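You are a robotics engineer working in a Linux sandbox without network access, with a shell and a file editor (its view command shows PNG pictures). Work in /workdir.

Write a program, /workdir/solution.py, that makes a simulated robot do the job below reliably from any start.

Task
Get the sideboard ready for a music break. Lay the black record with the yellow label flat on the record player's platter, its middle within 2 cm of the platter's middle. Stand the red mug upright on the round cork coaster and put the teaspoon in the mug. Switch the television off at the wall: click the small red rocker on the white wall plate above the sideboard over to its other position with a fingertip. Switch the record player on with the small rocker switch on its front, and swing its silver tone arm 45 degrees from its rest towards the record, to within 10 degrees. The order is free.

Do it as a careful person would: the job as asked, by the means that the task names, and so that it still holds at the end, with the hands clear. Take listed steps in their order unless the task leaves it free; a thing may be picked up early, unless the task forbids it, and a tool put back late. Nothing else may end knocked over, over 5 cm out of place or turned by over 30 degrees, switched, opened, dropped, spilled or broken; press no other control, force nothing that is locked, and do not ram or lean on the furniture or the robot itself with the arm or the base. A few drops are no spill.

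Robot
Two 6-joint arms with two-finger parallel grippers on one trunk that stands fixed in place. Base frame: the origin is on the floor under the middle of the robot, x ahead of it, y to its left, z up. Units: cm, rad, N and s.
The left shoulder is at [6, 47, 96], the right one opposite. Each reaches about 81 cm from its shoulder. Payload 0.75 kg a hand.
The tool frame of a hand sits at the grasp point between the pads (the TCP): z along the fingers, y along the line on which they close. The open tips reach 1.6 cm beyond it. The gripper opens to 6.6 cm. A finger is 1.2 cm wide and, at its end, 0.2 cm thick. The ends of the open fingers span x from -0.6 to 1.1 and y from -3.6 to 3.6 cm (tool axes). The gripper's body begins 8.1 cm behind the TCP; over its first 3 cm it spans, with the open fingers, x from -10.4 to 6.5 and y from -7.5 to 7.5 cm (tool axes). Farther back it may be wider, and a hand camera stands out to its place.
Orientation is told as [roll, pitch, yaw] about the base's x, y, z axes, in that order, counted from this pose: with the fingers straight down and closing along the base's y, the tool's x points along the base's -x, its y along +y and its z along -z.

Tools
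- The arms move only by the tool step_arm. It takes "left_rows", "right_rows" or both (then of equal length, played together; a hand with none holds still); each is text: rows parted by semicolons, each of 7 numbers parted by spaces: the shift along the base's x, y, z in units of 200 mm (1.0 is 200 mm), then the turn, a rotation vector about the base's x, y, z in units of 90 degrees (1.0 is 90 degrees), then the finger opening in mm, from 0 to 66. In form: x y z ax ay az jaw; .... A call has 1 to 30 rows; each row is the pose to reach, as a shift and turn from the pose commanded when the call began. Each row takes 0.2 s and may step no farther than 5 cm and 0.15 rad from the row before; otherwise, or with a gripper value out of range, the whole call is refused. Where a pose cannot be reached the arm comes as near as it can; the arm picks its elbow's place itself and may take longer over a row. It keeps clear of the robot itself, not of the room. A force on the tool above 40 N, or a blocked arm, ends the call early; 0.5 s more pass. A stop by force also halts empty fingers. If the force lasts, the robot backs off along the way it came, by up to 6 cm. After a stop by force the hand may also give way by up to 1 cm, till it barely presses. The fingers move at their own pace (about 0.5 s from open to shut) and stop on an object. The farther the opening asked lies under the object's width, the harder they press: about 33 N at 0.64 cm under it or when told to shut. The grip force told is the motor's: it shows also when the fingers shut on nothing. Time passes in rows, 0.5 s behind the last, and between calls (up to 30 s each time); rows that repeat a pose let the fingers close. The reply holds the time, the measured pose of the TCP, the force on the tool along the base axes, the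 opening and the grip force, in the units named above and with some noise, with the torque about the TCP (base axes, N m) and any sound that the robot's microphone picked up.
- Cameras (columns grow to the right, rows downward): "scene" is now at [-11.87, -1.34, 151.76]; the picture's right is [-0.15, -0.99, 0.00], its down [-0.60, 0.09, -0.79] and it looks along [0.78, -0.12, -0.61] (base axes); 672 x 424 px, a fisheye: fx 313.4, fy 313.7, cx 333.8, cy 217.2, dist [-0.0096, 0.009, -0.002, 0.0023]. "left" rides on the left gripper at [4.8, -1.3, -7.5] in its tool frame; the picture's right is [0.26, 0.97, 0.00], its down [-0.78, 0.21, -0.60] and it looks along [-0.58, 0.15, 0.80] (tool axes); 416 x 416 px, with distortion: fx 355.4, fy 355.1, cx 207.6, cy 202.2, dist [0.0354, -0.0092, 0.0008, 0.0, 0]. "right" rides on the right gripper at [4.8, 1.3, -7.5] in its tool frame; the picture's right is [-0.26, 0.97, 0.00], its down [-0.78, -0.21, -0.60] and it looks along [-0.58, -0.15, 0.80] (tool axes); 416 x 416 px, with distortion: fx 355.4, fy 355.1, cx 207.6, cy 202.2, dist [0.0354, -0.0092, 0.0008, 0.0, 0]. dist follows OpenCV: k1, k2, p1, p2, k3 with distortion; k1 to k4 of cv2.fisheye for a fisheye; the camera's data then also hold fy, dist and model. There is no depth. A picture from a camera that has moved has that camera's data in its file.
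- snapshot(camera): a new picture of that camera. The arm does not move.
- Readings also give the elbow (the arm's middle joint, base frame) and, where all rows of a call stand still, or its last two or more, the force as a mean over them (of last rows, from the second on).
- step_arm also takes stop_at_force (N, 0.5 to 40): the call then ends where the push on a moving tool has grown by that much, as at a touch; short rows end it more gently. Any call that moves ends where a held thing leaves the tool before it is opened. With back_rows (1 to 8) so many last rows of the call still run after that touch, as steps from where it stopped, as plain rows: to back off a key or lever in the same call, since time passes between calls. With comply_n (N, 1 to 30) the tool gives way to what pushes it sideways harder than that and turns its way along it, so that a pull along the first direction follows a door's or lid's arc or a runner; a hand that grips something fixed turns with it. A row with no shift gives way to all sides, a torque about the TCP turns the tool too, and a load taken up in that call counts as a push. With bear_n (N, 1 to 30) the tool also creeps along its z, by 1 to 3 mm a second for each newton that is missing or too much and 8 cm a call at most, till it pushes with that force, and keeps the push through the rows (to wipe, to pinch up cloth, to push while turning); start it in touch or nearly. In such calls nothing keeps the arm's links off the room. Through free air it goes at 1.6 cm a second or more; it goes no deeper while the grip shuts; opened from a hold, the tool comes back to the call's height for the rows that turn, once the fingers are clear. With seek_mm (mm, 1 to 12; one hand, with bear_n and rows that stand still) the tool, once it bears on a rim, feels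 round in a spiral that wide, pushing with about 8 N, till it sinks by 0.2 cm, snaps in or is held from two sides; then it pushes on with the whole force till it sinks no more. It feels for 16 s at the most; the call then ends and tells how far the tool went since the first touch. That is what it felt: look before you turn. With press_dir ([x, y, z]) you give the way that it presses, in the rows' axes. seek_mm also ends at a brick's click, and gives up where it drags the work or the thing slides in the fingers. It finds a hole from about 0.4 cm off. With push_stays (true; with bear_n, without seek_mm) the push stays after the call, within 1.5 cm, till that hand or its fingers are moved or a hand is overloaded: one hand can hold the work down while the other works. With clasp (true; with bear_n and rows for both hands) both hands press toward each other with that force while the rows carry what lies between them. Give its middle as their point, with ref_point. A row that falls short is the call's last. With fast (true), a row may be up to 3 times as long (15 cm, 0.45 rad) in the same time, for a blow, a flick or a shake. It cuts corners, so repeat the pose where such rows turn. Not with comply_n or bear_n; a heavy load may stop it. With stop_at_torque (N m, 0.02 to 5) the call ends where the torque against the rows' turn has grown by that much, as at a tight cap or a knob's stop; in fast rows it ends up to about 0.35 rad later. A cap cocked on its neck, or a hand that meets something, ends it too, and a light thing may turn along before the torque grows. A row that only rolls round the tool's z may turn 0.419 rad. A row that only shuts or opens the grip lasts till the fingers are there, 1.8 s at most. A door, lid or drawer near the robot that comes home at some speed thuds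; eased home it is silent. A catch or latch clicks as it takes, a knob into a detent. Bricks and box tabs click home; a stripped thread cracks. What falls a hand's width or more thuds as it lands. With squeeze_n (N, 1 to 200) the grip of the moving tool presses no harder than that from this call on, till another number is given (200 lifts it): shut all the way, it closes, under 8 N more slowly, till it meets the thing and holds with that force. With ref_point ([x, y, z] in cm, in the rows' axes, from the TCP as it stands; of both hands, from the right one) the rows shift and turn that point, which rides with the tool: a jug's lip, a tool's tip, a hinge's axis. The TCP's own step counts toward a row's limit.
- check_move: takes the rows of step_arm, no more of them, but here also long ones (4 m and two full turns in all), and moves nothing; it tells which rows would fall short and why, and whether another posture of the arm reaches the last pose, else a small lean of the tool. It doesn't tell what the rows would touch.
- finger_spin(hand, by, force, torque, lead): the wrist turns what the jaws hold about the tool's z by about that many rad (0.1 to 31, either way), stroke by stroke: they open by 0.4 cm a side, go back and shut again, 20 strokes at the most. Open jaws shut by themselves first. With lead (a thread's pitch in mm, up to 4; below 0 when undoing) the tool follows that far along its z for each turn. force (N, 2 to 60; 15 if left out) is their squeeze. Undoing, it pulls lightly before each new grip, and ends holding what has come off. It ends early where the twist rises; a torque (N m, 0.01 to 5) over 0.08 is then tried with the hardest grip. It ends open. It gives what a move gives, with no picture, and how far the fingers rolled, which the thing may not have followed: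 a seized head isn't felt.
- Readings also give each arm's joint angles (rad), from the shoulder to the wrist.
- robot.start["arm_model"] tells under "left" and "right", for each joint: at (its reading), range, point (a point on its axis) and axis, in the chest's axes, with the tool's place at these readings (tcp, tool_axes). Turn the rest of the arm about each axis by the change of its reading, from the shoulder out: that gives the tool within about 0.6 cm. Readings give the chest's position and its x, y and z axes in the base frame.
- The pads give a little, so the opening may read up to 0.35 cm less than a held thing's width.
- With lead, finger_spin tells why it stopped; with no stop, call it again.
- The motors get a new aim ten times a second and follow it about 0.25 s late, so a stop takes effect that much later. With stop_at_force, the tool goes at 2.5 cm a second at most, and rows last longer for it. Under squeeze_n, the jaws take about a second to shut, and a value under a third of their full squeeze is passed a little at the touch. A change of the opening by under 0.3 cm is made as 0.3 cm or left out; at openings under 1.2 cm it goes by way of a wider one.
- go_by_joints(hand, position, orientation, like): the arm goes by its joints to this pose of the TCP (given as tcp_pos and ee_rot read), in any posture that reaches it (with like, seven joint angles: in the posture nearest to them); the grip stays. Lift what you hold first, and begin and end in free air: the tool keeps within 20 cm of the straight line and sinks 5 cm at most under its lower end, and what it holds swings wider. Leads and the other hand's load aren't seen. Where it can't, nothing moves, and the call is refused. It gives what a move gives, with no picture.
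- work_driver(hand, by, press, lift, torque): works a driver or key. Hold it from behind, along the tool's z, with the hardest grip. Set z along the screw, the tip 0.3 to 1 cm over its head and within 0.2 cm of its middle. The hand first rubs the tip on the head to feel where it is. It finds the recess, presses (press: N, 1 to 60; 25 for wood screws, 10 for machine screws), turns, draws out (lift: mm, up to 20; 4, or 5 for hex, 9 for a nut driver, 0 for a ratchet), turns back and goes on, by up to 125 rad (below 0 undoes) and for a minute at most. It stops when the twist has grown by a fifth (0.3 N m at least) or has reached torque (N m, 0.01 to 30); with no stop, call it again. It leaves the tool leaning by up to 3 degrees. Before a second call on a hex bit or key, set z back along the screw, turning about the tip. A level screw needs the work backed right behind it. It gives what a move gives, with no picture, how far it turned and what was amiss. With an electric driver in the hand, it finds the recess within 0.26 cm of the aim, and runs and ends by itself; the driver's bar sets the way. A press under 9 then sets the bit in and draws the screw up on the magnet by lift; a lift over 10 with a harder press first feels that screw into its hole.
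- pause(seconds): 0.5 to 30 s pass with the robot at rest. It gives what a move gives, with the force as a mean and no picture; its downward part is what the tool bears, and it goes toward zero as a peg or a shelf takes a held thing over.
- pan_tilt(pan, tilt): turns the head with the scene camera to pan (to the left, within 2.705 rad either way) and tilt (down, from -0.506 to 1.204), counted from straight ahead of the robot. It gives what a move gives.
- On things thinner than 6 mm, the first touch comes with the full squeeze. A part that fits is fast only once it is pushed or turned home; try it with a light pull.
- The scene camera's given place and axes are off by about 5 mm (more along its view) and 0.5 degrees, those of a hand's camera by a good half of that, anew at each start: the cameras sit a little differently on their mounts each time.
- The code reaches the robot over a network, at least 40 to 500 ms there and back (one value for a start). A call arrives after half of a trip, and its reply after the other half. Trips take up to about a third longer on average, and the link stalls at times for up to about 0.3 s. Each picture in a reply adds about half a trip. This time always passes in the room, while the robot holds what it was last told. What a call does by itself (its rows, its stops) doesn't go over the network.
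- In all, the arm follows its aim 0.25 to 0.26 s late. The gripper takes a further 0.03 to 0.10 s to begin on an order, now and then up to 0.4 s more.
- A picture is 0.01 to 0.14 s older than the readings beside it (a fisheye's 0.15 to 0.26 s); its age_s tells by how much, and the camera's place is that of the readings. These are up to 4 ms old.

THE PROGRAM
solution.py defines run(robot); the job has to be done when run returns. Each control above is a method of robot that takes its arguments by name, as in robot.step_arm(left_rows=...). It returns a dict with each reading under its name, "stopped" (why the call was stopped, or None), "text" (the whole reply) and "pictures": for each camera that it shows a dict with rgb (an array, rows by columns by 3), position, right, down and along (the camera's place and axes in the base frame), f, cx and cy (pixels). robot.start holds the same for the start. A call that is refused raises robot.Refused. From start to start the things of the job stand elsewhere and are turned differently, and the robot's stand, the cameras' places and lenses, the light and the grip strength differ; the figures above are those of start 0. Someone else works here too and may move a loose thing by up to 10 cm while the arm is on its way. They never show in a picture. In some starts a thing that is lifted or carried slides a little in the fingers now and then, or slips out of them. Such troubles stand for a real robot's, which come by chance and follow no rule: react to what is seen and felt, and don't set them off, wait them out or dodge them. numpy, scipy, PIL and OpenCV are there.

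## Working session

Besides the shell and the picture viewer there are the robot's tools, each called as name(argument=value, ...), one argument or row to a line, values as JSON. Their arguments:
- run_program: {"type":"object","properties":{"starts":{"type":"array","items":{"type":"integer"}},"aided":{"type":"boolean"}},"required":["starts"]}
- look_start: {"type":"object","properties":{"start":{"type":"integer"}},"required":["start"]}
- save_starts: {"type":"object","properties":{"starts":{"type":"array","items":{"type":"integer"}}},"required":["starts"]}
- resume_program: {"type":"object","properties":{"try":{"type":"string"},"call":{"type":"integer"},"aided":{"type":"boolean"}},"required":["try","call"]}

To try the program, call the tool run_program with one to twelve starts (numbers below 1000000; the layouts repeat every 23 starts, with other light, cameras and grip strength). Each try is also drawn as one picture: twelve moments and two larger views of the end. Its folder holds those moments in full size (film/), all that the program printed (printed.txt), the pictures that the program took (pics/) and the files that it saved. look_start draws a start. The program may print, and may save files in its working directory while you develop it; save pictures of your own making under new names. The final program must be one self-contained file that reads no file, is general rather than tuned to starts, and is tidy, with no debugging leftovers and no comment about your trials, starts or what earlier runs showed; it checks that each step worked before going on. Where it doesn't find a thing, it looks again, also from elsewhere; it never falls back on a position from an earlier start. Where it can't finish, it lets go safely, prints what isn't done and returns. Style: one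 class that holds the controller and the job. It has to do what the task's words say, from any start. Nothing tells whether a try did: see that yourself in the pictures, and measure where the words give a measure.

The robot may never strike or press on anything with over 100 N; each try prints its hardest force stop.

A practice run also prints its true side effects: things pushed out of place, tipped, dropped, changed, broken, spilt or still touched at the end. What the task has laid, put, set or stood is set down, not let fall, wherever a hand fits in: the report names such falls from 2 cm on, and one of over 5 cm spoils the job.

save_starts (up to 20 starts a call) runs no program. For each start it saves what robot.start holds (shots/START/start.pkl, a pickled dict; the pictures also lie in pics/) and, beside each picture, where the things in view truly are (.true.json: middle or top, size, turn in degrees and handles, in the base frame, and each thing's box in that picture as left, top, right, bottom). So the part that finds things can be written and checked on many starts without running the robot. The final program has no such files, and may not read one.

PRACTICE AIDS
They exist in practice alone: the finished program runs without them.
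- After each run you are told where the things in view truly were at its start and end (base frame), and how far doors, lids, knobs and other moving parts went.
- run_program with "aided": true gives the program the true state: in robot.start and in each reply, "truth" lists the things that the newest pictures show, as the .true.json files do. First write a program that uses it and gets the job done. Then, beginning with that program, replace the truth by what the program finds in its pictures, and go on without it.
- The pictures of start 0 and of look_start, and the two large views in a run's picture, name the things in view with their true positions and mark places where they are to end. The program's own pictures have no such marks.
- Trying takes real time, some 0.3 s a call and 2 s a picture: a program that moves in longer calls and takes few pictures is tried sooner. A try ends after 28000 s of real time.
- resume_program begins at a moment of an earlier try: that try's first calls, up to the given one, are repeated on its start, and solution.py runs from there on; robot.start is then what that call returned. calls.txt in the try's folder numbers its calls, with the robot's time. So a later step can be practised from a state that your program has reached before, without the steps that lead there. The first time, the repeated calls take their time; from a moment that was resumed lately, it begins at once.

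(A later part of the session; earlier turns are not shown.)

```bash
cd /workdir/dev; cat a_head.py; cat tail_final.py; cat tail_dev.py
```

```text
"""Gets the sideboard ready for a music break.

The head camera finds the things. Outlines matched in every picture feed one Kalman filter
that holds the things' places and the errors of the arms and cameras. Each step is planned
with that model, looked at from close by, done and checked. Units: cm, rad, N.
"""
import itertools

import cv2
import numpy as np
from scipy import ndimage
from scipy.spatial import ConvexHull
from scipy.spatial.transform import Rotation

DEG = np.pi / 180
HANDS = ('right', 'left')
UP = np.array([0., 0., 1.])
BOARD = 69.0                    # height of the sideboard; the filter corrects the robot's stand


# ---------------------------------------------------------------- poses

def frame(shift=(0, 0, 0), turn=(0, 0, 0)):
    """The 4 x 4 pose with this shift and rotation vector."""
    pose = np.eye(4)
    pose[:3, :3] = cv2.Rodrigues(np.array(turn, float))[0]
    pose[:3, 3] = shift
    return pose


def spin(axis, angle):
    """A turn about the x (0), y (1) or z (2) axis."""
    pose, i, j = np.eye(4), (axis + 1) % 3, (axis + 2) % 3
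    pose[i, i] = pose[j, j] = np.cos(angle)
    pose[j, i], pose[i, j] = np.sin(angle), -np.sin(angle)
    return pose


def inverse(pose):
    out = np.eye(4)
    out[:3, :3] = pose[:3, :3].T
    out[:3, 3] = -out[:3, :3] @ pose[:3, 3]
    return out


def apply(pose, points):
    return np.asarray(points, float) @ pose[:3, :3].T + pose[:3, 3]


def turn_of(pose):
    return Rotation.from_matrix(pose[:3, :3]).as_rotvec()


def yaw_of(pose):
    return np.arctan2(pose[1, 0], pose[0, 0])


def wrap(angle):
    return (angle + np.pi) % (2 * np.pi) - np.pi


def unit(vectors):
    return vectors / (np.linalg.norm(vectors, axis=-1, keepdims=True) + 1e-12)


def raised(pose, height):
    return frame(height * UP) @ pose


def backed(pose, distance):
    return pose @ frame((0, 0, -distance))


def pointing(place, azimuth, tilt, roll=0.0):
    """A tool pose: fingers tilted from straight down toward the azimuth, then rolled."""
    return frame(place) @ spin(2, azimuth) @ spin(1, np.pi - tilt) @ spin(2, roll)


def line(start, end, step=1.0):
    """Poses after start up to end, at most step cm and step times 3 degrees apart."""
    shift, turn = end[:3, 3] - start[:3, 3], turn_of(inverse(start) @ end)
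    count = int(max(np.linalg.norm(shift), np.linalg.norm(turn) / (3 * DEG)) / step) + 1
    return [frame(shift * part) @ start @ frame(turn=turn * part)
            for part in np.arange(1, count + 1) / count]


# ---------------------------------------------------------------- the arms

SHOULDER = {'right': np.array([6., -47., 96.]), 'left': np.array([6., 47., 96.])}
JOINT_SIGN = {'right': np.ones(6), 'left': np.array([-1., 1, 1, -1, 1, -1])}
UPPER_ARM, FOREARM, WRIST_TO_TCP = np.array([5.955, 0., 30.]), 30.0, 20.0
JOINT_LOW = np.array([-3.054, -1.815, 0.035, -3.054, -1.833, -3.054])
JOINT_HIGH = np.array([3.054, 1.222, 3.107, 3.054, 2.199, 3.054])
PLAY = np.array([0.2] * 3 + [0.3 * DEG] * 3)        # of a tool, from pose to pose
BENT_ELBOW = 0.9                                    # with a straighter one, friction under the mug reads as an overload
WIDE = 6.6                                          # the jaws fully open
PARKED = {'right': np.array([-0.4, -0.6, 2.0, 0, 1.3, 0]), 'left': np.array([0.3, -0.6, 2.0, 0, 1.3, 0])}
FLANGE = frame((WRIST_TO_TCP, 0, 0), (0, np.pi / 2, 0))


def links(hand, joints):
    """Poses of the elbow, the wrist and the tool."""
    elbow = frame(SHOULDER[hand]) @ spin(2, joints[0]) @ spin(1, joints[1]) @ frame(UPPER_ARM)
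    wrist = elbow @ spin(1, joints[2] - np.pi / 2) @ frame((FOREARM, 0, 0))
    return elbow, wrist, wrist @ spin(0, joints[3]) @ spin(1, joints[4]) @ spin(0, joints[5]) @ FLANGE


def postures(hand, pose):
    """Joint angles that give this tool pose, with the wrist bent either way."""
    wrist = pose[:3, 3] - WRIST_TO_TCP * pose[:3, 2] - SHOULDER[hand]
    span, upper = np.linalg.norm(wrist), np.linalg.norm(UPPER_ARM)
    if not 5 < span < upper + FOREARM - 0.3:
        return []
    crank = np.arctan2(UPPER_ARM[0], UPPER_ARM[2])
    waist = np.arctan2(wrist[1], wrist[0])
    shoulder = (np.arccos(wrist[2] / span) - crank
                - np.arccos((upper ** 2 + span ** 2 - FOREARM ** 2) / (2 * upper * span)))
    elbow = np.pi + crank - np.arccos((upper ** 2 + FOREARM ** 2 - span ** 2) / (2 * upper * FOREARM))
    rest = (spin(2, waist) @ spin(1, shoulder + elbow - np.pi / 2)).T[:3, :3] @ pose[:3, :3] @ FLANGE[:3, :3].T
    return [np.array([waist, shoulder, elbow, np.arctan2(side * rest[1, 0], -side * rest[2, 0]),
                      side * np.arccos(np.clip(rest[0, 0], -1, 1)),
                      np.arctan2(side * rest[0, 1], side * rest[0, 2])]) for side in (1, -1)]


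def lags(hand, joints):
    """How far weight and friction keep the joints from their aim: after moving forward, and backward."""
    elbow, wrist, tool = ((link[:3, 3] - SHOULDER[hand]) @ spin(2, joints[0])[:3, 0] for link in links(hand, joints))
    levers = np.array([0, (wrist + tool) / 2, (wrist + tool) / 2 - elbow, 0, 0, 0]) / 100
    return np.array([(-0.18, -0.42, -0.35, -0.2, -0.2, -0.22) + levers * (0, 1.3, 0.7, 0, 0, 0),
                     (0.17, 0.1, 0.42, 0.22, 0.3, 0.25) + levers * (0, 5.1, 1.3, 0, 0, 0)]) * DEG


def comfort(joints):
    """1 for an easy posture, less near a joint's end, a straight wrist or a stretched elbow."""
    to_end = np.minimum(joints - JOINT_LOW, JOINT_HIGH - joints) / (0.3, 0.1, 0.3, 0.3, 0.25, 0.3)
    return min(1, *to_end, abs(joints[4]) / 0.5, (joints[2] - 0.2) / 0.85)


# ---------------------------------------------------------------- shapes

def ring(radius, z, x=0.0, y=0.0, count=40):
    angles = np.arange(count) * 2 * np.pi / count
    return np.c_[x + radius * np.cos(angles), y + radius * np.sin(angles), np.full(count, z)]


def drum(radius, low, high, x=0.0, y=0.0):
    return np.vstack([ring(radius, low, x, y), ring(radius, high, x, y)])


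def block(xs, ys, zs):
    return np.array(list(itertools.product(xs, ys, zs)), float)


def part(corners, cue=None, above=-np.inf):
    """A convex piece of a thing. Its outline is matched by the cue, above the given height."""
    planes = None
    if np.ptp(corners[:, 2]) > 0:
        planes = np.unique(ConvexHull(corners).equations.round(5), axis=0)
    return {'corners': corners, 'planes': planes, 'cue': cue, 'above': above}


def finger(side, opening, sections):
    """Corners of a finger's cross sections, in the tool frame."""
    return np.array([[x, side * (opening / 2 + y), z]
                     for z, back, front, thick in sections for x in (back, front) for y in (0, thick)])


def hand_points(opening):
    """Points on a gripper's surface, in the tool frame."""
    sections = np.vstack([FINGER, (FINGER[1:] + FINGER[:-1]) / 2])
    return np.vstack([GRIPPER_BODY, finger(1, opening, sections), finger(-1, opening, sections)])


def hull_points(name, pose):
    """Some corners of a thing at this pose."""
    return apply(pose, np.vstack([piece['corners'][::1 + len(piece['corners']) // 30] for piece in SHAPES[name]]))


def gap(obstacles, points):
    """The least distance from the points to the solids; below zero inside one."""
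    planes, firsts = obstacles
    return np.maximum.reduceat(points @ planes[:, :3].T + planes[:, 3], firsts, axis=1).min()


def spots(inside, reach=18.0):
    """The cells of a thing's own plan that lie inside a shape."""
    x, y = np.meshgrid(*[np.arange(-reach, reach + 0.01, CELL / 2)] * 2)
    return np.c_[x.ravel(), y.ravel()][inside(x, y).ravel()]


def disc(outer, inner=0.0):
    return spots(lambda x, y: (np.hypot(x, y) <= outer) & (np.hypot(x, y) >= inner))


def oblong(half_x, half_y):
    return spots(lambda x, y: (abs(x) <= half_x) & (abs(y) <= half_y))


# A finger's cross sections: z, least x, greatest x, thickness.
FINGER = np.array([[1.6, -0.49, 0.48, 0.24], [0.0, -0.7, 0.87, 0.7], [-2.0, -0.96, 1.37, 1.27],
                   [-3.7, -1.9, 2.0, 2.1], [-5.4, -3.2, 3.2, 3.5], [-8.1, -3.3, 3.3, 3.8]])
GRIPPER_BODY = np.vstack([block((-3, 3), np.linspace(-7.5, 7.5, 7), (-8.1, -11)),
                          block((4.5, 6.5), (-2.5, 2.5), (-7.3, -10)),
                          block((-6.5, -10.4), (-2.4, 2.4), (-10, -14.5)),
                          *[ring(3.6, z, count=8) for z in (-13, -16.5, -20, -23)]])

# Each thing has its origin under its middle; rockers and the tone arm have theirs at the pivot.
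RECORD_RADIUS, MUG_RADIUS, MUG_HEIGHT, COASTER_HEIGHT, SPOON_END = 8.6, 4.0, 9.0, 0.6, 6.5
PLATTER = np.array([0., 4., 7.4])                   # the middle of its top, on the player
TONE_PIVOT, TONE_PIN = np.array([8.5, -12., 8.]), np.array([-15.5, 0., 2.3])
PLAYER_ROCKER, ROCKER_THROW = np.array([-13.4, -12., 3.4]), 12 * DEG
ROCKER = block((-0.45, 0.27), (-0.73, 0.73), (-1.3, 1.3))
SHAPES = {
    'player': [part(block((-13, 13), (-17, 17), (0, 5.85)), 'dark', 5.0)],
    'platter': [part(drum(7.0, -1.55, -0.05)), part(ring(6.76, 0), 'dark')],
    'tone arm': [part(block((-16.9, 2.9), (-0.75, 0.75), (0, 1.3))),
                 part(block((-1.6, 1.6), (-1.6, 1.6), (-2.2, 1.3))),
                 part(drum(0.45, 1.3, 3.3, TONE_PIN[0]))],
    'record': [part(drum(RECORD_RADIUS, 0, 0.2), 'black'), part(ring(4.0, 0.22), 'yellow')],
    'jar': [part(drum(4.2, -9, -0.1))],
    'mug': [part(np.vstack([ring(3.4, 0), drum(MUG_RADIUS, 0.9, MUG_HEIGHT)]), 'red', 0.8),
            part(ring(3.65, MUG_HEIGHT - 0.1), 'not red'),
            part(block((4, 7.3), (-0.7, 0.7), (2, 7.8)))],
    'coaster': [part(drum(4.7, 0, COASTER_HEIGHT - 0.35)), part(ring(4.78, 0.3), 'seam')],
    'spoon': [part(np.vstack([block([-SPOON_END], (-0.65, 0.65), (0, 0.25)),
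                              block([2.8], (-0.27, 0.27), (0, 0.25))]), 'metal'),
              part(np.vstack([ring(1, 0.6) * (1.85, 1.25, 1), [[0, 0, 0]]]) + (4.7, 0, 0), 'metal')],
    'radio': [part(block((-7, 6), (-13.5, 13.5), (0, 14.5))), part(block((0, 5.5), (-13, 0), (14, 35)))],
    'wall plate': [part(block((0.3, 3), (-4.3, 4.3), (-4.3, 4.3))),
                   part(block((-0.7, 9), (-150, 150), (-60, -6))),       # plugs and cables
                   part(block((0.5, 9), (-150, 150), (-6, 60))),
                   part(block((-7, 9), (-150, 150), (11.5, 99)))],       # television
    'wall rocker': [part(ROCKER, 'red')],
    'player rocker': [part(ROCKER, 'white')],
    'room': [part(block((25, 150), (-150, 150), (0, BOARD))),
             part(block((-60, 18), (-70, 70), (0, 84))),                 # the robot's own trunk
             part(block((-60, 2), (-25, 25), (0, 170))),
             *[part(block((-60, 150), (76 * side, 150 * side), (0, 170))) for side in (1, -1)]]}
SHAPES.update(dict.fromkeys(HANDS, [part(finger(side, WIDE, FINGER[:3]), 'dark', -1.2) for side in (1, -1)]))
LANDMARKS = ('player', 'platter', 'player rocker', 'wall rocker', 'record')

# Colour weights under which a part is brighter than what lies around it.
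CUES = {'dark': (-0.3, -0.5, -0.2), 'seam': (-0.3, -0.5, -0.2), 'yellow': (0.6, 0.6, -0.6),
        'black': (-1, 0, 0.6), 'white': (0, 0.3, 0.7), 'red': (1, -1.55, 0), 'not red': (-1.3, 1.5, 0)}

# Seen from above: the yaws to try, and patches of (colour, height, cells, share that is enough).
CELL = 0.5
PLAN = np.stack(np.meshgrid(np.arange(22, 95, CELL), np.arange(-100, 70, CELL), indexing='ij'), -1)
PATTERNS = {
    'player': (np.arange(-24, 25, 3), [('brown', 5.8, oblong(13, 17), 1), ('brown', 0.5, oblong(13, 17), 1)]),
    'radio': (np.arange(-30, 31, 6), [('green', 14, oblong(5.5, 13), 1), ('pale', 1, oblong(5.5, 13), 1)]),
    'record': ([0], [('yellow', 0.2, disc(3.8), 1), ('black', 0.2, disc(8.2, 4.4), 0.8)]),
    'mug': ([0], [('white', 9, disc(3.5), 1), ('covered', 1, disc(3.9), 1), ('red', 3, disc(6), 0.1)]),
    'coaster': ([0], [('cork', 0.5, disc(4.6), 1), ('wood', 0.5, disc(6.3, 5), 0.7)]),
    'spoon': (np.arange(0, 360, 7.5), [
        ('metal', 0.3, spots(lambda x, y: (abs(x + 1.9) < 4.6) & (abs(y) < 0.3)), 1),
        ('metal', 0.5, spots(lambda x, y: np.hypot((x - 4.7) / 1.8, y / 1.2) < 1), 1),
        ('bare', 0, spots(lambda x, y: (abs(x + 2.3) < 4.4) & (abs(y - 1.6) < 0.4)), 0.9),
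        ('bare', 0, spots(lambda x, y: (abs(x + 2.3) < 4.4) & (abs(y + 1.6) < 0.4)), 0.9),
        ('bare', 0, spots(lambda x, y: (abs(np.hypot(x - 4.7, y) - 2.9) < 0.3) & (x > 4)), 0.8)])}


# ---------------------------------------------------------------- how things are taken and set down

TIP = 1.6                       # from the grasp point to the fingertips
RECORD_BITE = 2.0               # how far the fingertips reach in over the record's rim
MUG_FLOOR = 0.7
TOP_OF = {'coaster': COASTER_HEIGHT, 'platter': 0.0, 'free spot': 0.0}
HANDLE_LINE = np.array([[r, 0, z] for r, z in ((4.9, 7.3), (5.4, 7.3), (5.9, 7.1), (6.4, 6.6), (6.7, 5.8), (6.7, 4.5))])
SPOON_IN_MUG = np.linspace((3.85, 0, MUG_HEIGHT + 0.2), (4.7, 0, MUG_HEIGHT + 2), 9)      # its handle, from the rim on
STEM_IN_MUG = np.linspace((1, 0, 3.5), (3, 0, 7.6), 9)
SPOON_EDGES = [*[np.linspace((-6.3, 0.64 * side, 0.25), (2.6, 0.28 * side, 0.25), 24) for side in (1, -1)],
               np.linspace((-SPOON_END, -0.5, 0.25), (-SPOON_END, 0.5, 0.25), 14),
               ring(1, 0.6, count=16) * (1.85, 1.25, 1) + (4.7, 0, 0)]
TONE_GOAL = 45 * DEG
ALL_ROUND = [(0, 0)] + list(itertools.product(range(-120, 121, 30), (15, 30, 45)))     # azimuth, tilt
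ASIDE = list(itertools.product((-55, -45, 45, 55), (45, 60, 75, 90)))
ABOVE = [sight for sight in ALL_ROUND if sight[1] <= 15]
GOES_TO = {'record': 'platter', 'mug': 'coaster', 'spoon': 'mug'}
JAWS_TO_TAKE = {'record': 4.0, 'mug': 3.6, 'spoon': 3.2}
JAWS_TO_LEAVE = {'record': 3.0, 'mug': 3.4, 'spoon': 2.6}
LIFT = {'record': 4.5, 'mug': 3.0, 'spoon': 3.0}
LEADS = {'mug': np.eye(4), 'spoon': frame((SPOON_END, 0, 0.4))}       # the point that is kept low in carrying
HELD_WIDTH = {'record': (-1, 0.6), 'mug': (0.15, 1.9), 'spoon': (0.25, 1.6)}


def grasps(name):
    """Ways to take a thing, as (liking, tool poses from a look to the grip), in its own frame."""
    if name == 'record':
        for azimuth, pitch, roll in itertools.product(np.arange(-90, 91, 10) * DEG, (3, 7, 12), (90, -90)):
            grip = pointing((RECORD_BITE - TIP - RECORD_RADIUS, 0, 0.3 + 0.08 * pitch), 0, (90 - pitch) * DEG, roll * DEG)
            yield -0.08 * pitch, [spin(2, azimuth) @ frame(shift) @ grip for shift in ((-6, 0, 3), (-3.7, 0, 0), (0, 0, 0))]
    elif name == 'mug':
        for around, side, tilt in itertools.product(np.arange(45, 316, 15) * DEG, (1, -1), (10, 22, 34, 46)):
            depth = 3.0 - 0.024 * tilt
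            for roll in (0, np.pi):
                wall = pointing((MUG_RADIUS - 0.35, 0, MUG_HEIGHT - depth / 2), side * 90 * DEG, tilt * DEG, roll)
                grip = spin(2, around) @ backed(wall, TIP - 0.4 * depth / np.cos(tilt * DEG))
                yield -(tilt / 40) ** 2, [raised(backed(grip, 4), 3), raised(backed(grip, 1), depth), grip]
    else:
        for inward, tilt, roll in itertools.product((2.4, 4, 6, 8), np.arange(-48, 49, 12) * DEG, (0, np.pi)):
            grip = backed(pointing((inward - SPOON_END, 0, 0.5 * abs(np.sin(tilt)) - 0.1), 0, tilt, roll), TIP)
            yield -abs(tilt) - 0.6 * inward + 0.4 * (grip[0, 0] < 0), [     # best with the camera over the handle
                raised(backed(grip, 4), 1), raised(grip, 1.5), grip]


def in_hand(name, grip):
    """A thing's pose in the tool frame, once the fingers have shut at this pose in its own frame."""
    if name == 'record':
        side = np.sign(grip[2, 1]) * 90 * DEG
        grip = pointing((*grip[:2, 3], 0.1), np.arctan2(grip[1, 2], grip[0, 2]), 90 * DEG, side)
    return inverse(grip)


def placings(name, held, support):
    """Ways to set a thing down, as (liking, tool poses from above to the end), in its support's frame.

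    The record lands far side first and lies down flat between the giving fingers. It stays
    as far short of the platter's middle as the fingers' room and the arm's reach demand.
    """
    grip = inverse(held)
    if support == 'platter':
        from_rim = frame((RECORD_RADIUS, 0, 0)) @ spin(2, -np.arctan2(grip[1, 2], grip[0, 2])) @ grip
        for short, azimuth, pitch in itertools.product((0.6, 2.2, 3.8), np.arange(-45, 51, 5) * DEG, (26, 32, 38)):
            middle = -short * spin(2, 0.7 * azimuth)[:3, 0]
            rim = frame(middle) @ spin(2, azimuth) @ frame((-RECORD_RADIUS, 0, 0))
            yield -0.03 * pitch - 0.3 * short, [raised(rim, height) @ spin(1, angle * DEG) @ from_rim
                                                for height, angle in ((8.5, 12), (5.5, 17), (0.95, pitch))]
    elif support == 'mug':
        for azimuth, slope in itertools.product(np.arange(0, 360, 15) * DEG, np.array([62, 72, 84, 96, 108]) * DEG):
            bowl = spin(2, azimuth) @ frame((4.2 * np.cos(slope), 0, MUG_FLOOR + 0.3)) @ spin(1, slope)
            yield -4 * (abs(np.cos(slope)) - 0.25) ** 2 - 0.3 * (slope < 70 * DEG), [
                raised(bowl, height) @ inverse(LEADS[name]) @ grip for height in (11.5, 5, 0)]
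    else:
        for yaw in (np.arange(0, 360, 15) if support == 'coaster' else np.array([0, 10, -10])) * DEG:
            yield 0, [frame((0, 0, TOP_OF[support] + height)) @ spin(2, yaw) @ grip for height in (2.6, 1.2, -0.2)]


def track(start, via, goal, haste):
    """Poses from start by way of a place to goal. They keep start's level and rise just short of the goal.

    They turn evenly all the way, or haste times as fast.
    """
    first, last = start[:3, 3], goal[:3, 3]
    rise, back = max(last[2] - first[2], 0), unit((via - last) * (1, 1, 0))
    corners = np.array([first, (*via[:2], first[2]), last + rise * (0.9 * back - UP), last + 0.7 * rise * back])
    walked = np.r_[0, np.cumsum(np.linalg.norm(np.diff(corners, axis=0), axis=1) + 1e-6)]
    begin, end = (np.arctan2((-pose[0, 1], -pose[2, 0]), pose[[1, 2], [1, 2]]) for pose in (start, goal))
    poses = []
    for at in np.union1d(walked, np.linspace(0, walked[-1], 10 + 3 * haste))[1:]:
        yaw, pitch = begin + wrap(end - begin) * min(haste * at / walked[-1], 1)
        poses.append(frame([np.interp(at, walked, axis) for axis in corners.T]) @ spin(2, yaw) @ spin(1, pitch))
    return poses + [goal]


# ---------------------------------------------------------------- pictures

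def project(picture, points):
    """Pixels of points given in the camera's own frame."""
    k = picture['dist']
    x, y, z = np.moveaxis(points, -1, 0)
    if picture['model'] == 'fisheye':
        off = np.hypot(x, y) + 1e-12
        angle = np.arctan2(off, z)
        scale = angle * np.polyval([k[3], k[2], k[1], k[0], 1], angle ** 2) / off
        u, v = x * scale, y * scale
    else:
        x, y = x / np.maximum(z, 1e-3), y / np.maximum(z, 1e-3)
        off = np.minimum(x * x + y * y, 2.0)
        scale = np.polyval([k[4], k[1], k[0], 1], off)
        u = x * scale + 2 * k[2] * x * y + k[3] * (off + 2 * x * x)
        v = y * scale + 2 * k[3] * x * y + k[2] * (off + 2 * y * y)
    return np.stack([picture['cx'] + picture['f'] * u, picture['cy'] + picture['fy'] * v], -1)


def ray_of(picture, pixel):
    """The direction, in the camera's own frame, that shows at this pixel."""
    ray = UP.copy()
    for _ in range(30):
        ray[:2] += (pixel - project(picture, ray)) / picture['f']
    return unit(ray)


def camera_of(picture):
    """The camera's pose as the robot reads it."""
    pose = frame(picture['position'])
    pose[:3, :3] = Rotation.from_matrix(np.array([picture[k] for k in ('right', 'down', 'along')]).T).as_matrix()
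    return pose


def sample(image, pixels, outside=0.0):
    return ndimage.map_coordinates(image, [pixels[..., 1], pixels[..., 0]], order=1, cval=outside)


def log_brightness(rgb, blur):
    return np.log(cv2.GaussianBlur(rgb.mean(-1), (0, 0), blur) + 25)


def colour_classes(rgb):
    """How much each pixel looks like each material, measured against the sideboard's wood."""
    red, green, blue = np.moveaxis(rgb, -1, 0)
    traits = [rgb.mean(-1), (red - green) / (red + green + 10), (green - blue) / (green + blue + 10),
              (green - blue) / np.maximum(red - blue, 5)]
    oak = (traits[0] > 40) & (abs(traits[1] - 0.2) < 0.07) & (abs(traits[2] - 0.37) < 0.13)
    usual = [np.median(t[oak]) for t in traits] if oak.sum() > 500 else [70, 0.2, 0.36, 0.5]
    light, redness, yellowness, hue = traits[0] / usual[0], *[t - u for t, u in zip(traits[1:], usual[1:])]
    bare = (light > 0.45) & (abs(redness) < 0.07) & (abs(yellowness) < 0.11)
    cork = bare * np.clip(-hue / 0.045, 0, 1)
    pale = (light > 0.75) & (redness < -0.08) & (yellowness < -0.17)
    leaf = pale & (redness < -0.205) & (yellowness > -0.3)
    ruby = (redness > 0.12) & (light > 0.15) & (hue < -0.3)
    classes = {'bare': bare, 'wood': bare - cork, 'cork': cork, 'pale': pale, 'green': leaf,
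               'white': pale & ~leaf, 'red': ruby, 'covered': ~bare, 'black': light < 0.35,
               'brown': (light < 0.55) & (redness > -0.03),
               'yellow': (yellowness > 0.13) & (light > 0.9),
               'metal': np.clip(-yellowness / 0.16 - 0.15, 0, 1) * (redness < 0.03)}
    return {name: image.astype(np.float32) for name, image in classes.items()}


def outline(corners, eye, spacing):
    """Points along a convex part's silhouette and its direction there; spacing is an angle."""
    rays = corners - eye
    axis = unit(unit(rays).mean(0))
    across = unit(np.cross(axis, np.eye(3)[np.argmin(abs(axis))]))
    if (rays @ axis).min() < 0.5:
        return np.zeros((0, 3)), np.zeros((0, 3))
    flat = np.c_[rays @ across, rays @ np.cross(axis, across)] / (rays @ axis)[:, None]
    order = cv2.convexHull(flat.astype(np.float32), returnPoints=False).ravel()
    loop = np.r_[order, order[0]]
    walked = np.r_[0, np.cumsum(np.linalg.norm(np.diff(flat[loop], axis=0), axis=1))]
    count = int(np.clip(walked[-1] / spacing, 20, 70))
    at = np.interp((np.arange(count) + 0.5) * walked[-1] / count, walked, np.arange(len(loop)))
    first, along = corners[loop[at.astype(int)]], np.diff(corners[loop], axis=0)[at.astype(int)]
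    return first + along * (at % 1)[:, None], unit(along)


def hidden_by(planes, points, eye, margin):
    """Which points a convex solid, grown by the margin, hides from the eye."""
    start = points @ planes[:, :3].T + planes[:, 3] - margin
    slope = (eye - points) @ planes[:, :3].T + 1e-9
    enter = np.where(slope < 0, -start / slope, -np.inf).max(1)
    leave = np.where(slope > 0, -start / slope, np.inf).min(1)
    return (enter < leave) & (enter > 0) & (enter < 1)


def edge_offsets(view, cues, pixels, normals, window):
    """How far along each normal the best edge lies, and whether there is one."""
    steps = np.arange(-window - 3, window + 3.01, 0.5)
    spread = np.stack([-normals[:, 1], normals[:, 0]], 1)[:, None] * np.array([-1.2, 0, 1.2])[:, None]
    lines = pixels[:, None, None] + spread[:, :, None] + steps[:, None] * normals[:, None, None]
    strength = np.zeros((len(pixels), len(steps) - 12))
    for cue in set(cues):
        value = sample(view['cues'][cue], lines[cues == cue]).mean(1)
        if cue == 'seam':
            strength[cues == cue] = 1.5 * (value[:, 6:-6] - np.maximum(value[:, :-12], value[:, 12:]))
        else:
            strength[cues == cue] = value[:, 4:-8] - value[:, 8:-4]
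    steps = steps[6:-6]
    strength *= sample(view['free'], lines[:, 1, 6:-6]) > 0.99
    best = np.argmax(strength * np.exp(-0.5 * (steps / window) ** 2), 1)
    rows, inner = np.arange(len(best)), np.clip(best, 1, len(steps) - 2)
    before, peak, after = (strength[rows, inner + k] for k in (-1, 0, 1))
    offset = steps[inner] + np.clip(0.25 * (before - after) / (before - 2 * peak + after - 1e-9), -0.5, 0.5)
    return offset, (best == inner) & (peak > 0.07) & (before > 0) & (after > 0)




def run(robot):
    MusicBreak(robot).work()
import pickle, traceback, time
class Dev(MusicBreak):
    "practice only: logs calls and views"
    LOG, VIEWS = [], []
    def say(self, *a): print(f"[{self.reply['t']:.0f}]", *a, file=self.out, flush=True)
    def command(self, call, **k):
        try: r = super().command(call, **k)
        except self.robot.Refused as e:
            self.say('REFUSED', e, np.round(k.get('like', 0), 2), 'from', self.joints[k.get('hand', 'right')]); raise
        self.LOG.append((call, k, {n: v for n, v in r.items() if n != 'pictures'}))
        h = k.get('hand') or ('left' if 'left_rows' in k else 'right')
        tx = r['text']; snd = [l for l in tx.split('\n') if 'sound' in l.lower() or 'click' in l or 'thud' in l]
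        self.say(' ', len(self.LOG), call[:4], h[0], self.place(h).round(2), 'jaw', self.opening[h], 'F', r[h + '_ft_force'], r['stopped'] or '', *snd)
        return r
    def snapshot(self, eye):
        v = super().snapshot(eye); v['n'] = len(self.VIEWS)
        self.VIEWS.append(dict(eye=eye, picture=v['picture'], fits=[], reply={n: x for n, x in self.reply.items() if n != 'pictures'}, before=self.state()))
        return v
    def state(self):
        import copy
        return copy.deepcopy({k: v for k, v in self.__dict__.items() if k not in ('robot', 'out', 'reply')})
    def learn(self, view, names=LANDMARKS):
        view.pop('fit', None); view['shares'] = {}
        ok = super().learn(view, names)
        if 'fit' in view:
            self.VIEWS[view['n']]['fits'].append(dict(fit=view['fit'], ok=ok, poses={n: self.pose(n) for n in [*self.nodes, *HANDS]}))
            self.say('view', view['n'], view['eye'], {k: round(float(x), 2) for k, x in view['shares'].items()}, 'z2 %.0f' % view['fit'][-1], 'ok' if ok else 'NONE')
        return ok
    def find(self, view, name):
        ok = super().find(view, name)
        self.say('find', view['n'], name, ok, 'score %.2f' % view.get('scores', {}).get(name, 0), *((self.place(name).round(2), round(yaw_of(self.pose(name)) / DEG)) if ok else ()))
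        return ok
    def best_turn(self, view, pose, yaws, cue, *a, **k):
        r = super().best_turn(view, pose, yaws, cue, *a, **k); self.say('turn', view['n'], {72: 'red', 180: 'grey'}.get(len(yaws), 'white'), '%.1f %.2f' % (r[0] / DEG, r[1])); return r
    def match(self, view, names):
        r = super().match(view, names)
        if len(names) == 1 and 'rocker' in names[0] and view['eye'] != 'scene': self.say('   match', r[2])
        return r
    def see_through(self, chore, **k):
        def logged():
            try: return chore()
            except Exception as e:
                self.say('!!', repr(e)); raise
        return super().see_through(logged, **k)
    def glide(self, hand, *goals, **k):
        d = super().glide(hand, *goals, **k)
        self.say('   glide err', (self.place(hand) - goals[-1][:3, 3]).round(2), 'rot %.1f' % (np.linalg.norm(turn_of(inverse(self.pose(hand)) @ goals[-1])) / DEG))
        return d
def _wrap(n):
    def f(self, *a, **k):
        self.say('>>', n, *[x for x in a if isinstance(x, (str, float))])
        r = getattr(MusicBreak, n)(self, *a, **k)
        if isinstance(r, (int, float, bool, np.floating, np.bool_)): self.say('<<', n, r)
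        return r
    return f
for _n in 'inspect push_record set_aside pick set_down swing_tone_arm tone_arm_angle rocker_lean press_rocker search holds in_sight spoon_has_slid spoon_shows lay_record stand_mug put_spoon_in all_in_place'.split():
    if hasattr(MusicBreak, _n): setattr(Dev, _n, _wrap(_n))
ONLY = []
def run(robot):
    np.set_printoptions(precision=2, suppress=True, linewidth=200)
    Dev.out = open('trace.txt', 'w'); Dev.LOG, Dev.VIEWS = [], []
    job = Dev(robot)
    try:
        if ONLY:
            job.see_through(job.find_things)
            for c in ONLY: print(c, job.see_through((lambda: job.switch(c)) if 'rocker' in c else getattr(job, c)))
        else: job.work()
    except Exception:
        print(traceback.format_exc()[-700:])
    pickle.dump(dict(start=robot.start, log=Dev.LOG, views=Dev.VIEWS, end=job.state()), open('log.pkl', 'wb'))
```

```bash
cd /workdir/dev; sed -n 262,333p b_model.py; sed -n 1,25p c_move.py; cat rv.py tr.sh vw.py; ls ../runs | tail -30
```

```text
        """A colour class as a plan of the level at this height."""
        if 'classes' not in view:
            view['classes'] = colour_classes(view['rgb'])
        pixels = self.pixels(view, np.dstack([PLAN, np.full(PLAN.shape[:2], height)]))
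        return cv2.remap(view['classes'][colour] * view['free'], pixels.astype(np.float32), None, cv2.INTER_LINEAR)

    def candidates(self, view, name, height=BOARD):
        """The few poses at which a picture looks most like the thing, as (score, pose), best first."""
        yaws, patches = PATTERNS[name]
        plans = [self.overhead(view, colour, height + above) for colour, above, _, _ in patches]
        scores = np.ones((len(yaws),) + PLAN.shape[:2], np.float32)
        for score, yaw in zip(scores, yaws):
            for plan, (_, _, cells, enough) in zip(plans, patches):
                cells = np.rint(cells @ spin(2, yaw * DEG)[:2, :2].T / CELL).astype(int)
                reach = abs(cells).max()
                kernel = np.zeros((2 * reach + 1,) * 2, np.float32)
                np.add.at(kernel, tuple((cells + reach).T), 1 / len(cells))
                score *= np.clip(cv2.filter2D(plan, -1, kernel, borderType=cv2.BORDER_CONSTANT) / enough, 0, 1)
        found = []
        while len(found) < 3 and scores.max() > 0.12:
            k, i, j = np.unravel_index(np.argmax(scores), scores.shape)
            found.append((scores.max(), frame((*PLAN[i, j], height)) @ spin(2, yaws[k] * DEG)))
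            scores[:, np.linalg.norm(PLAN - PLAN[i, j], axis=-1) < 6] = 0
        return found

    def along_sight(self, view, place, sigma):
        """The covariance of a place that is known across the line of sight and little along it."""
        sight = np.r_[unit(place - self.place(view['camera'])), 0, 0, 0]
        return np.diag([0.5, 0.5, 0.5, 0, 0, 0]) + sigma ** 2 * np.outer(sight, sight)

    def find(self, view, name):
        """Searches a whole picture for a thing and enters it in the model."""
        self.forget(name)
        if name == 'wall plate':
            return self.find_wall_plate(view)
        levels = (0, 3, 6, 7.5, 9, 12) if name == 'record' else (0,)
        found = [entry for level in levels for entry in self.candidates(view, name, BOARD + level)]
        faint = name == 'radio' or (name in ('coaster', 'mug', 'spoon') and view['eye'] == 'scene')
        if faint:
            found = [entry for entry in found if all(np.linalg.norm(entry[1][:2, 3] - place[:2]) > 3
                                                     for place in self.ruled_out.get(name, ()))]
        for score, pose in sorted(found, key=lambda entry: -entry[0])[:3]:
            turns = 5 * DEG * (name in ('player', 'spoon'))
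            sigma = self.along_sight(view, pose[:3, 3], 4) if name == 'record' else [1, 1, 0, 0, 0, turns]
            self.put(name, pose, sigma)
            if name == 'player':
                self.put('platter', frame(PLATTER), np.zeros(6), 'player')
            if name == 'mug' and 'coaster' in self.nodes and self.miss('mug') < 6:
                self.put(name, raised(pose, COASTER_HEIGHT), sigma)
            view.setdefault('scores', {})[name] = score
            if score > 0.15 if faint else name in self.learn(view, [name] + ['platter'] * (name == 'player')):
                return True
        self.forget(name)
        return False

    def find_wall_plate(self, view):
        """The wall rocker is a small red spot amid white, on the wall behind the sideboard."""
        depth = np.nonzero(self.overhead(view, 'bare', BOARD).sum(1) * CELL > 15)[0]
        count, labels = cv2.connectedComponents(view['classes']['red'].astype(np.uint8))
        camera = self.pose(view['camera'])
        for label in range(1, count if len(depth) else 0):
            sight = camera[:3, :3] @ ray_of(view['picture'], np.argwhere(labels == label).mean(0)[::-1])
            place = camera[:3, 3] + sight * (PLAN[depth[-1], 0, 0] - 2 - camera[0, 3]) / sight[0]
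            around = self.pixels(view, place + ring(3.0, 0)[:, [2, 0, 1]])
            if place[2] > BOARD + 12 and sample(view['classes']['pale'], around).mean() > 0.85:
                self.put('wall plate', frame(place), self.along_sight(view, place, 2))
                self.put('wall rocker', np.eye(4), [0, 0, 0, 0, ROCKER_THROW, 0], 'wall plate')
                if self.learn(view, ['wall rocker']):
                    return True
        self.forget('wall plate')
        return False

    # ------------------------------------------------------------ planning

    def tool_at(self, hand, joints):
        """True poses of the wrist's root and the tool at these joint readings."""
        base, play = self.arm_base(hand, self.errors), self.errors[self.slots[hand + ' play']]
        elbow, wrist, tool = links(hand, joints + self.errors[self.slots[hand + ' joints']])
        return base @ elbow, base @ wrist, base @ tool @ frame(play[:3], play[3:])

    def joints_for(self, hand, pose, near=None):
        """The joint readings that give a true tool pose: all of them, or the one nearest to near."""
        play = self.errors[self.slots[hand + ' play']]
        pose = inverse(self.arm_base(hand, self.errors)) @ pose @ inverse(frame(play[:3], play[3:]))
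        found = [wrap(joints - self.errors[self.slots[hand + ' joints']]) for joints in postures(hand, pose)]
        found = [joints for joints in found if (joints > JOINT_LOW).all() and (joints < JOINT_HIGH).all()]
        if near is None:
            return found
        return min(found, key=lambda joints: abs(joints - near).sum(), default=None)

    def obstacles(self, without=()):
        """All planes of the standing solids, and the row at which each solid begins."""
        carried = [name for name, (parent, _) in self.nodes.items() if parent in HANDS]
        planes = [planes for _, planes in self.solids([*without, *carried])]
        return np.vstack(planes), np.cumsum([0] + [len(p) for p in planes[:-1]])

    def load_pose(self, hand):
"replays a logged view: m,view=redo(L,k)"
from off import *
import copy
def load(run): return pickle.load(open(f'/workdir/runs/{run}/log.pkl','rb'))
def redo(L,k):
    v=L['views'][k];rb=Fake(L['start']);m=MusicBreak(rb);m.__dict__.update(copy.deepcopy(v['before']));m.reply=v['reply'];rb.pic=v['picture']
    if 'player' in m.nodes and 'platter' not in m.nodes: m.put('platter',frame(PLATTER),np.zeros(6),'player')
    return m,m.snapshot(v['eye'])
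# tr.sh run from to : trace between robot times, without the plain moves unless $4
awk -v a=$2 -v b=$3 '{t=substr($1,2)+0} t>=a&&t<=b' /workdir/runs/$1/trace.txt | sed 's/np.float64//g; s/  */ /g' | grep -v "${4:-^$}" | grep -v '{} z2 0 NONE' | cut -c1-170
"vw.py run cols scale views..: draws the last fit of each logged view"
from off import *
L=pickle.load(open(f'/workdir/runs/{sys.argv[1]}/log.pkl','rb'));ims=[]
for k in map(int,sys.argv[4:]):
    v=L['views'][k];w={'picture':v['picture']}
    if v['fits']: w['fit']=v['fits'][-1]['fit']
    im=draw(w,float(sys.argv[3]));cv2.putText(im,str(k),(4,18),0,.6,(0,255,255),2);ims.append(im)
H=max(i.shape[0] for i in ims);W=max(i.shape[1] for i in ims)
tile([np.pad(i,((0,H-i.shape[0]),(0,W-i.shape[1]),(0,0))) for i in ims],int(sys.argv[2]))
018_start231
018_start234
019_start223
019_start228
019_start231
019_start234
019_start235
019_start236
019_start237
019_start238
019_start239
019_start240
019_start241
019_start242
020_start243
020_start244
020_start245
020_start246
020_start247
020_start248
020_start249
020_start250
020_start251
020_start252
020_start253
020_start254
021_start244
021_start247
021_start250
021_start254
```

```bash
cd /workdir/dev; grep -n ">> \(set_down\|push_record\|pick\)\|!!" ../runs/021_start244/trace.txt | head -20; sh tr.sh 021_start244 0 400 'view\|find' | awk '/>> set_down record/{p=1} p' | head -90
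```

```text
36:[34] >> pick record right
59:[55] >> set_down record platter right
89:[78] >> push_record
100:[91] !! RuntimeError('the left arm was stopped in row 17 (left hand): the force on the tool passed its limit at 40 N (the readings are from after the stop); the commanded pose is now the measured one')
110:[96] >> push_record
139:[118] >> pick mug right
162:[131] >> set_down mug coaster right
212:[164] >> pick spoon right
235:[179] >> set_down spoon mug right
[55] >> set_down record platter right
[57] 22 go_b r [47.79 2.51 92.6 ] jaw 0.08 F [-1.7, -2.2, -9.1] 
[58] 23 go_b r [46.05 11.01 84.55] jaw 0.08 F [-9.3, -17.8, 7.4] 
[58] >> holds right
[58] >> in_sight right record
[58] << in_sight False
[58] >> in_sight scene record
[58] << in_sight True
[58] << holds True
[62] 24 step r [46.79 10.9 81.55] jaw 0.08 F [-11.9, -18.0, 8.4] 
[62] glide err [-0.11 0.06 0.2 ] rot 0.4
[64] 25 step r [47.04 11.5 78.38] jaw 0.64 F [-10.3, -14.5, 12.5] 
[64] glide err [0.22 0.72 1.72] rot 2.0
[66] 26 step r [47.06 11.63 78.75] jaw 2.96 F [0.1, -2.0, 0.6] 
[68] 27 step r [47.23 11.4 78.7 ] jaw 2.8 F [7.3, 9.5, 7.0] 
[68] glide err [0.42 0.62 2.04] rot 2.1
[71] 28 step r [42.77 7.76 83.88] jaw 3.04 F [8.5, 15.2, -11.0] 
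[71] glide err [ 0.18 -0.14 0.12] rot 0.5
[72] 29 step r [42.72 7.78 83.89] jaw 6.6 F [7.7, 16.2, -11.3] 
[72] >> lay_record
[72] >> inspect record
[75] 30 go_b r [ 53.6 -42.92 118.15] jaw 6.6 F [13.9, 5.6, 6.0] 
[77] 31 go_b r [ 30.52 -57.45 111.57] jaw 6.6 F [9.5, -3.5, 8.0] 
[78] 32 go_b l [44.5 21.41 95.2 ] jaw 6.6 F [-15.4, 7.5, -1.4] 
[78] >> push_record
[81] 33 go_b l [52.03 2.26 82.83] jaw 6.6 F [-25.3, 18.6, 3.1] 
[83] 34 step l [52.42 2.07 83.31] jaw 4.0 F [-22.6, 15.0, 2.7] 
[85] 35 step l [52.37 0.16 79.83] jaw 4.04 F [-18.8, 14.7, 18.5] 
[85] glide err [ 0.47 -0.81 2.59] rot 2.5
[86] 36 step l [52.37 0.12 79.79] jaw 4.0 F [23.1, -16.0, 21.3] 
[86] glide err [ 0.46 -0.85 2.55] rot 2.9
[87] 37 step l [52.36 0.22 79.79] jaw 4.0 F [21.2, -15.7, 22.7] 
[87] glide err [ 0.46 -0.76 2.55] rot 2.8
[91] 38 step l [52.93 5.15 79.96] jaw 4.0 F [-16.6, 11.4, 1.6] stopped in row 17 (left hand): the force on the tool passed its limit at 40 N (the readings are from after 
[91] !! RuntimeError('the left arm was stopped in row 17 (left hand): the force on the tool passed its limit at 40 N (the readings are from after the stop); the commanded
[94] 39 step l [53.25 6.75 87.42] jaw 4.0 F [24.1, -14.7, -6.2] 
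[94] glide err [ 0.25 -0.2 0.07] rot 0.8
[95] 40 step l [53.21 6.79 87.39] jaw 6.6 F [19.1, -11.6, -5.7] 
[95] >> lay_record
[95] >> inspect record
[96] 41 go_b l [47.94 12.02 97.18] jaw 6.6 F [20.0, -13.6, 1.0] 
[96] >> push_record
[98] 42 go_b l [51.75 2.22 82.85] jaw 6.6 F [-21.9, 17.1, 3.5] 
[100] 43 step l [52. 2. 82.92] jaw 4.0 F [0.9, 0.1, 4.0] 
[102] 44 step l [51.79 0.9 77.41] jaw 4.0 F [-18.8, 14.3, 5.9] 
[102] glide err [ 0.09 -0.03 0.17] rot 0.3
[105] 45 step l [52.07 6.51 77.96] jaw 3.96 F [20.3, -17.5, -4.7] 
[105] glide err [-0.4 -0.9 0.72] rot 1.2
[108] 46 step l [52.12 6.39 81.59] jaw 4.0 F [1.5, -1.7, -8.0] 
[108] glide err [-0.2 0.18 -0.65] rot 0.9
[108] 47 step l [52.14 6.38 81.71] jaw 6.6 F [0.9, -1.8, -7.8] 
[108] >> lay_record
[108] >> inspect record
[110] 48 go_b l [52.83 16.98 97.5 ] jaw 6.6 F [19.6, -9.6, -0.3] 
[110] << lay_record True
[110] >> stand_mug
[110] >> inspect coaster
[114] 49 go_b l [ 31.4 54.76 111.68] jaw 6.6 F [10.4, 1.7, 7.0] 
[116] 50 go_b r [ 53.86 -18.63 87.75] jaw 6.6 F [-17.6, -10.0, 1.3] 
[116] >> inspect mug
[118] 51 go_b r [ 40.86 -43.58 97.03] jaw 6.6 F [17.3, 2.4, -0.3] 
[118] turn 23 red 340.0 0.45
[118] >> pick mug right
[122] 52 go_b r [ 34.96 -43.26 84.02] jaw 6.6 F [13.2, 1.1, -3.8] 
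[124] 53 step r [ 34.89 -43.4 84.03] jaw 3.6 F [8.9, 0.0, -4.3] 
[125] 54 step r [ 35.19 -42.74 80.66] jaw 3.6 F [-7.3, -1.0, 4.4] 
[125] glide err [-0.24 -0.07 -0.08] rot 0.5
[126] 55 step r [ 35.54 -42.62 80.64] jaw 3.6 F [-2.0, -1.3, -7.7] 
[126] glide err [ 0.11 0.05 -0.1 ] rot 0.3
[126] >> in_sight right mug
[126] << in_sight True
[128] 56 step r [ 35.55 -42.51 77.07] jaw 3.6 F [4.1, -2.0, 6.0] 
[128] glide err [0.1 0.01 0.08] rot 0.4
[129] 57 step r [ 35.58 -42.36 77.05] jaw 3.6 F [2.0, 0.4, 2.5] 
[129] glide err [ 0.03 0.14 -0.02] rot 0.4
[130] 58 step r [ 35.54 -42.37 77.04] jaw 0.32 F [0.7, 0.5, 2.6] 
[131] 59 step r [ 35.39 -42.57 79.89] jaw 0.32 F [-3.7, 1.1, -13.9] 
[131] glide err [-0.06 -0.05 -0.1 ] rot 0.2
[131] >> holds right
[131] >> in_sight right mug
[131] << in_sight True
[131] << holds True
[131] >> set_down mug coaster right
[140] 60 step r [ 45.1 -21.38 79.72] jaw 0.32 F [-15.7, -8.7, -0.5] 
[144] 61 step r [ 58.81 -17.44 79.59] jaw 0.32 F [-32.5, -17.0, -0.8] 
[144] glide err [-0.08 -0.12 -0.38] rot 0.4
[145] 62 step r [ 58.93 -17.5 79.91] jaw 0.32 F [-3.5, -1.2, -11.0] 
[145] glide err [ 0.04 -0.17 -0.07] rot 0.4
[145] >> holds right
[145] >> in_sight right mug
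```

```bash
cd /workdir/dev; grep -n "spoon" ../runs/021_start254/trace.txt | cut -c1-150 | head -50
```

```text
16:[6] find 1 spoon True score 0.27 [ 48.  -66.5  69. ] 120
183:[142] >> put_spoon_in
190:[144] >> inspect spoon
192:[147] view 30 right {'spoon': 0.2} z2 1 NONE
193:[147] view 30 right {'spoon': 0.23} z2 0 NONE
194:[147] find 30 spoon False score 0.17
195:[147] >> search spoon
199:[152] find 31 spoon True score 0.27 [ 45.  -61.5  69. ] -52
201:[156] view 32 right {'spoon': 0.19} z2 1 NONE
202:[156] view 32 right {'spoon': 0.26} z2 1 NONE
203:[156] find 32 spoon False score 0.13
204:[156] >> search spoon
208:[160] find 33 spoon True score 0.27 [ 48.5 -66.   69. ] 128
210:[164] view 34 right {'spoon': 0.47} z2 1 NONE
211:[164] view 34 right {'spoon': 0.25} z2 1 NONE
212:[164] view 34 right {'spoon': 0.24} z2 1 NONE
213:[164] find 34 spoon False score 0.14
214:[164] >> search spoon
218:[169] find 35 spoon True score 0.24 [ 64.5 -38.   69. ] 75
220:[174] view 36 right {'spoon': 0.38} z2 1 NONE
221:[174] view 36 right {'spoon': 0.01} z2 0 NONE
222:[174] find 36 spoon False score 0.13
223:[174] >> search spoon
227:[179] find 37 spoon True score 0.23 [ 66.  -33.5  69. ] -112
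229:[183] view 38 right {'spoon': 0.28} z2 0 NONE
230:[183] view 38 right {'spoon': 0.23} z2 11 NONE
231:[183] view 38 right {'spoon': 0.0} z2 0 NONE
232:[183] find 38 spoon False score 0.18
233:[183] >> search spoon
237:[188] find 39 spoon False score 0.00
240:[190] find 40 spoon False score 0.00
243:[194] find 41 spoon False score 0.00
246:[198] view 42 right {'spoon': 0.13} z2 6 NONE
247:[198] view 42 right {'spoon': 0.0} z2 0 NONE
248:[198] view 42 right {'spoon': 0.15} z2 1 NONE
249:[198] find 42 spoon False score 0.14
251:[202] view 43 right {'spoon': 0.15} z2 4 NONE
252:[202] view 43 right {'spoon': 0.22} z2 0 NONE
253:[202] view 43 right {'spoon': 0.0} z2 0 NONE
254:[202] find 43 spoon False score 0.12
257:[205] view 44 right {'spoon': 0.26} z2 3 NONE
258:[205] find 44 spoon False score 0.13
259:[205] !! RuntimeError('cannot find the spoon')
260:[205] >> put_spoon_in
261:[205] >> spoon_shows
269:[209] << spoon_shows False
270:[209] >> spoon_shows
278:[211] << spoon_shows False
279:[211] >> inspect spoon
280:[211] >> search spoon
```

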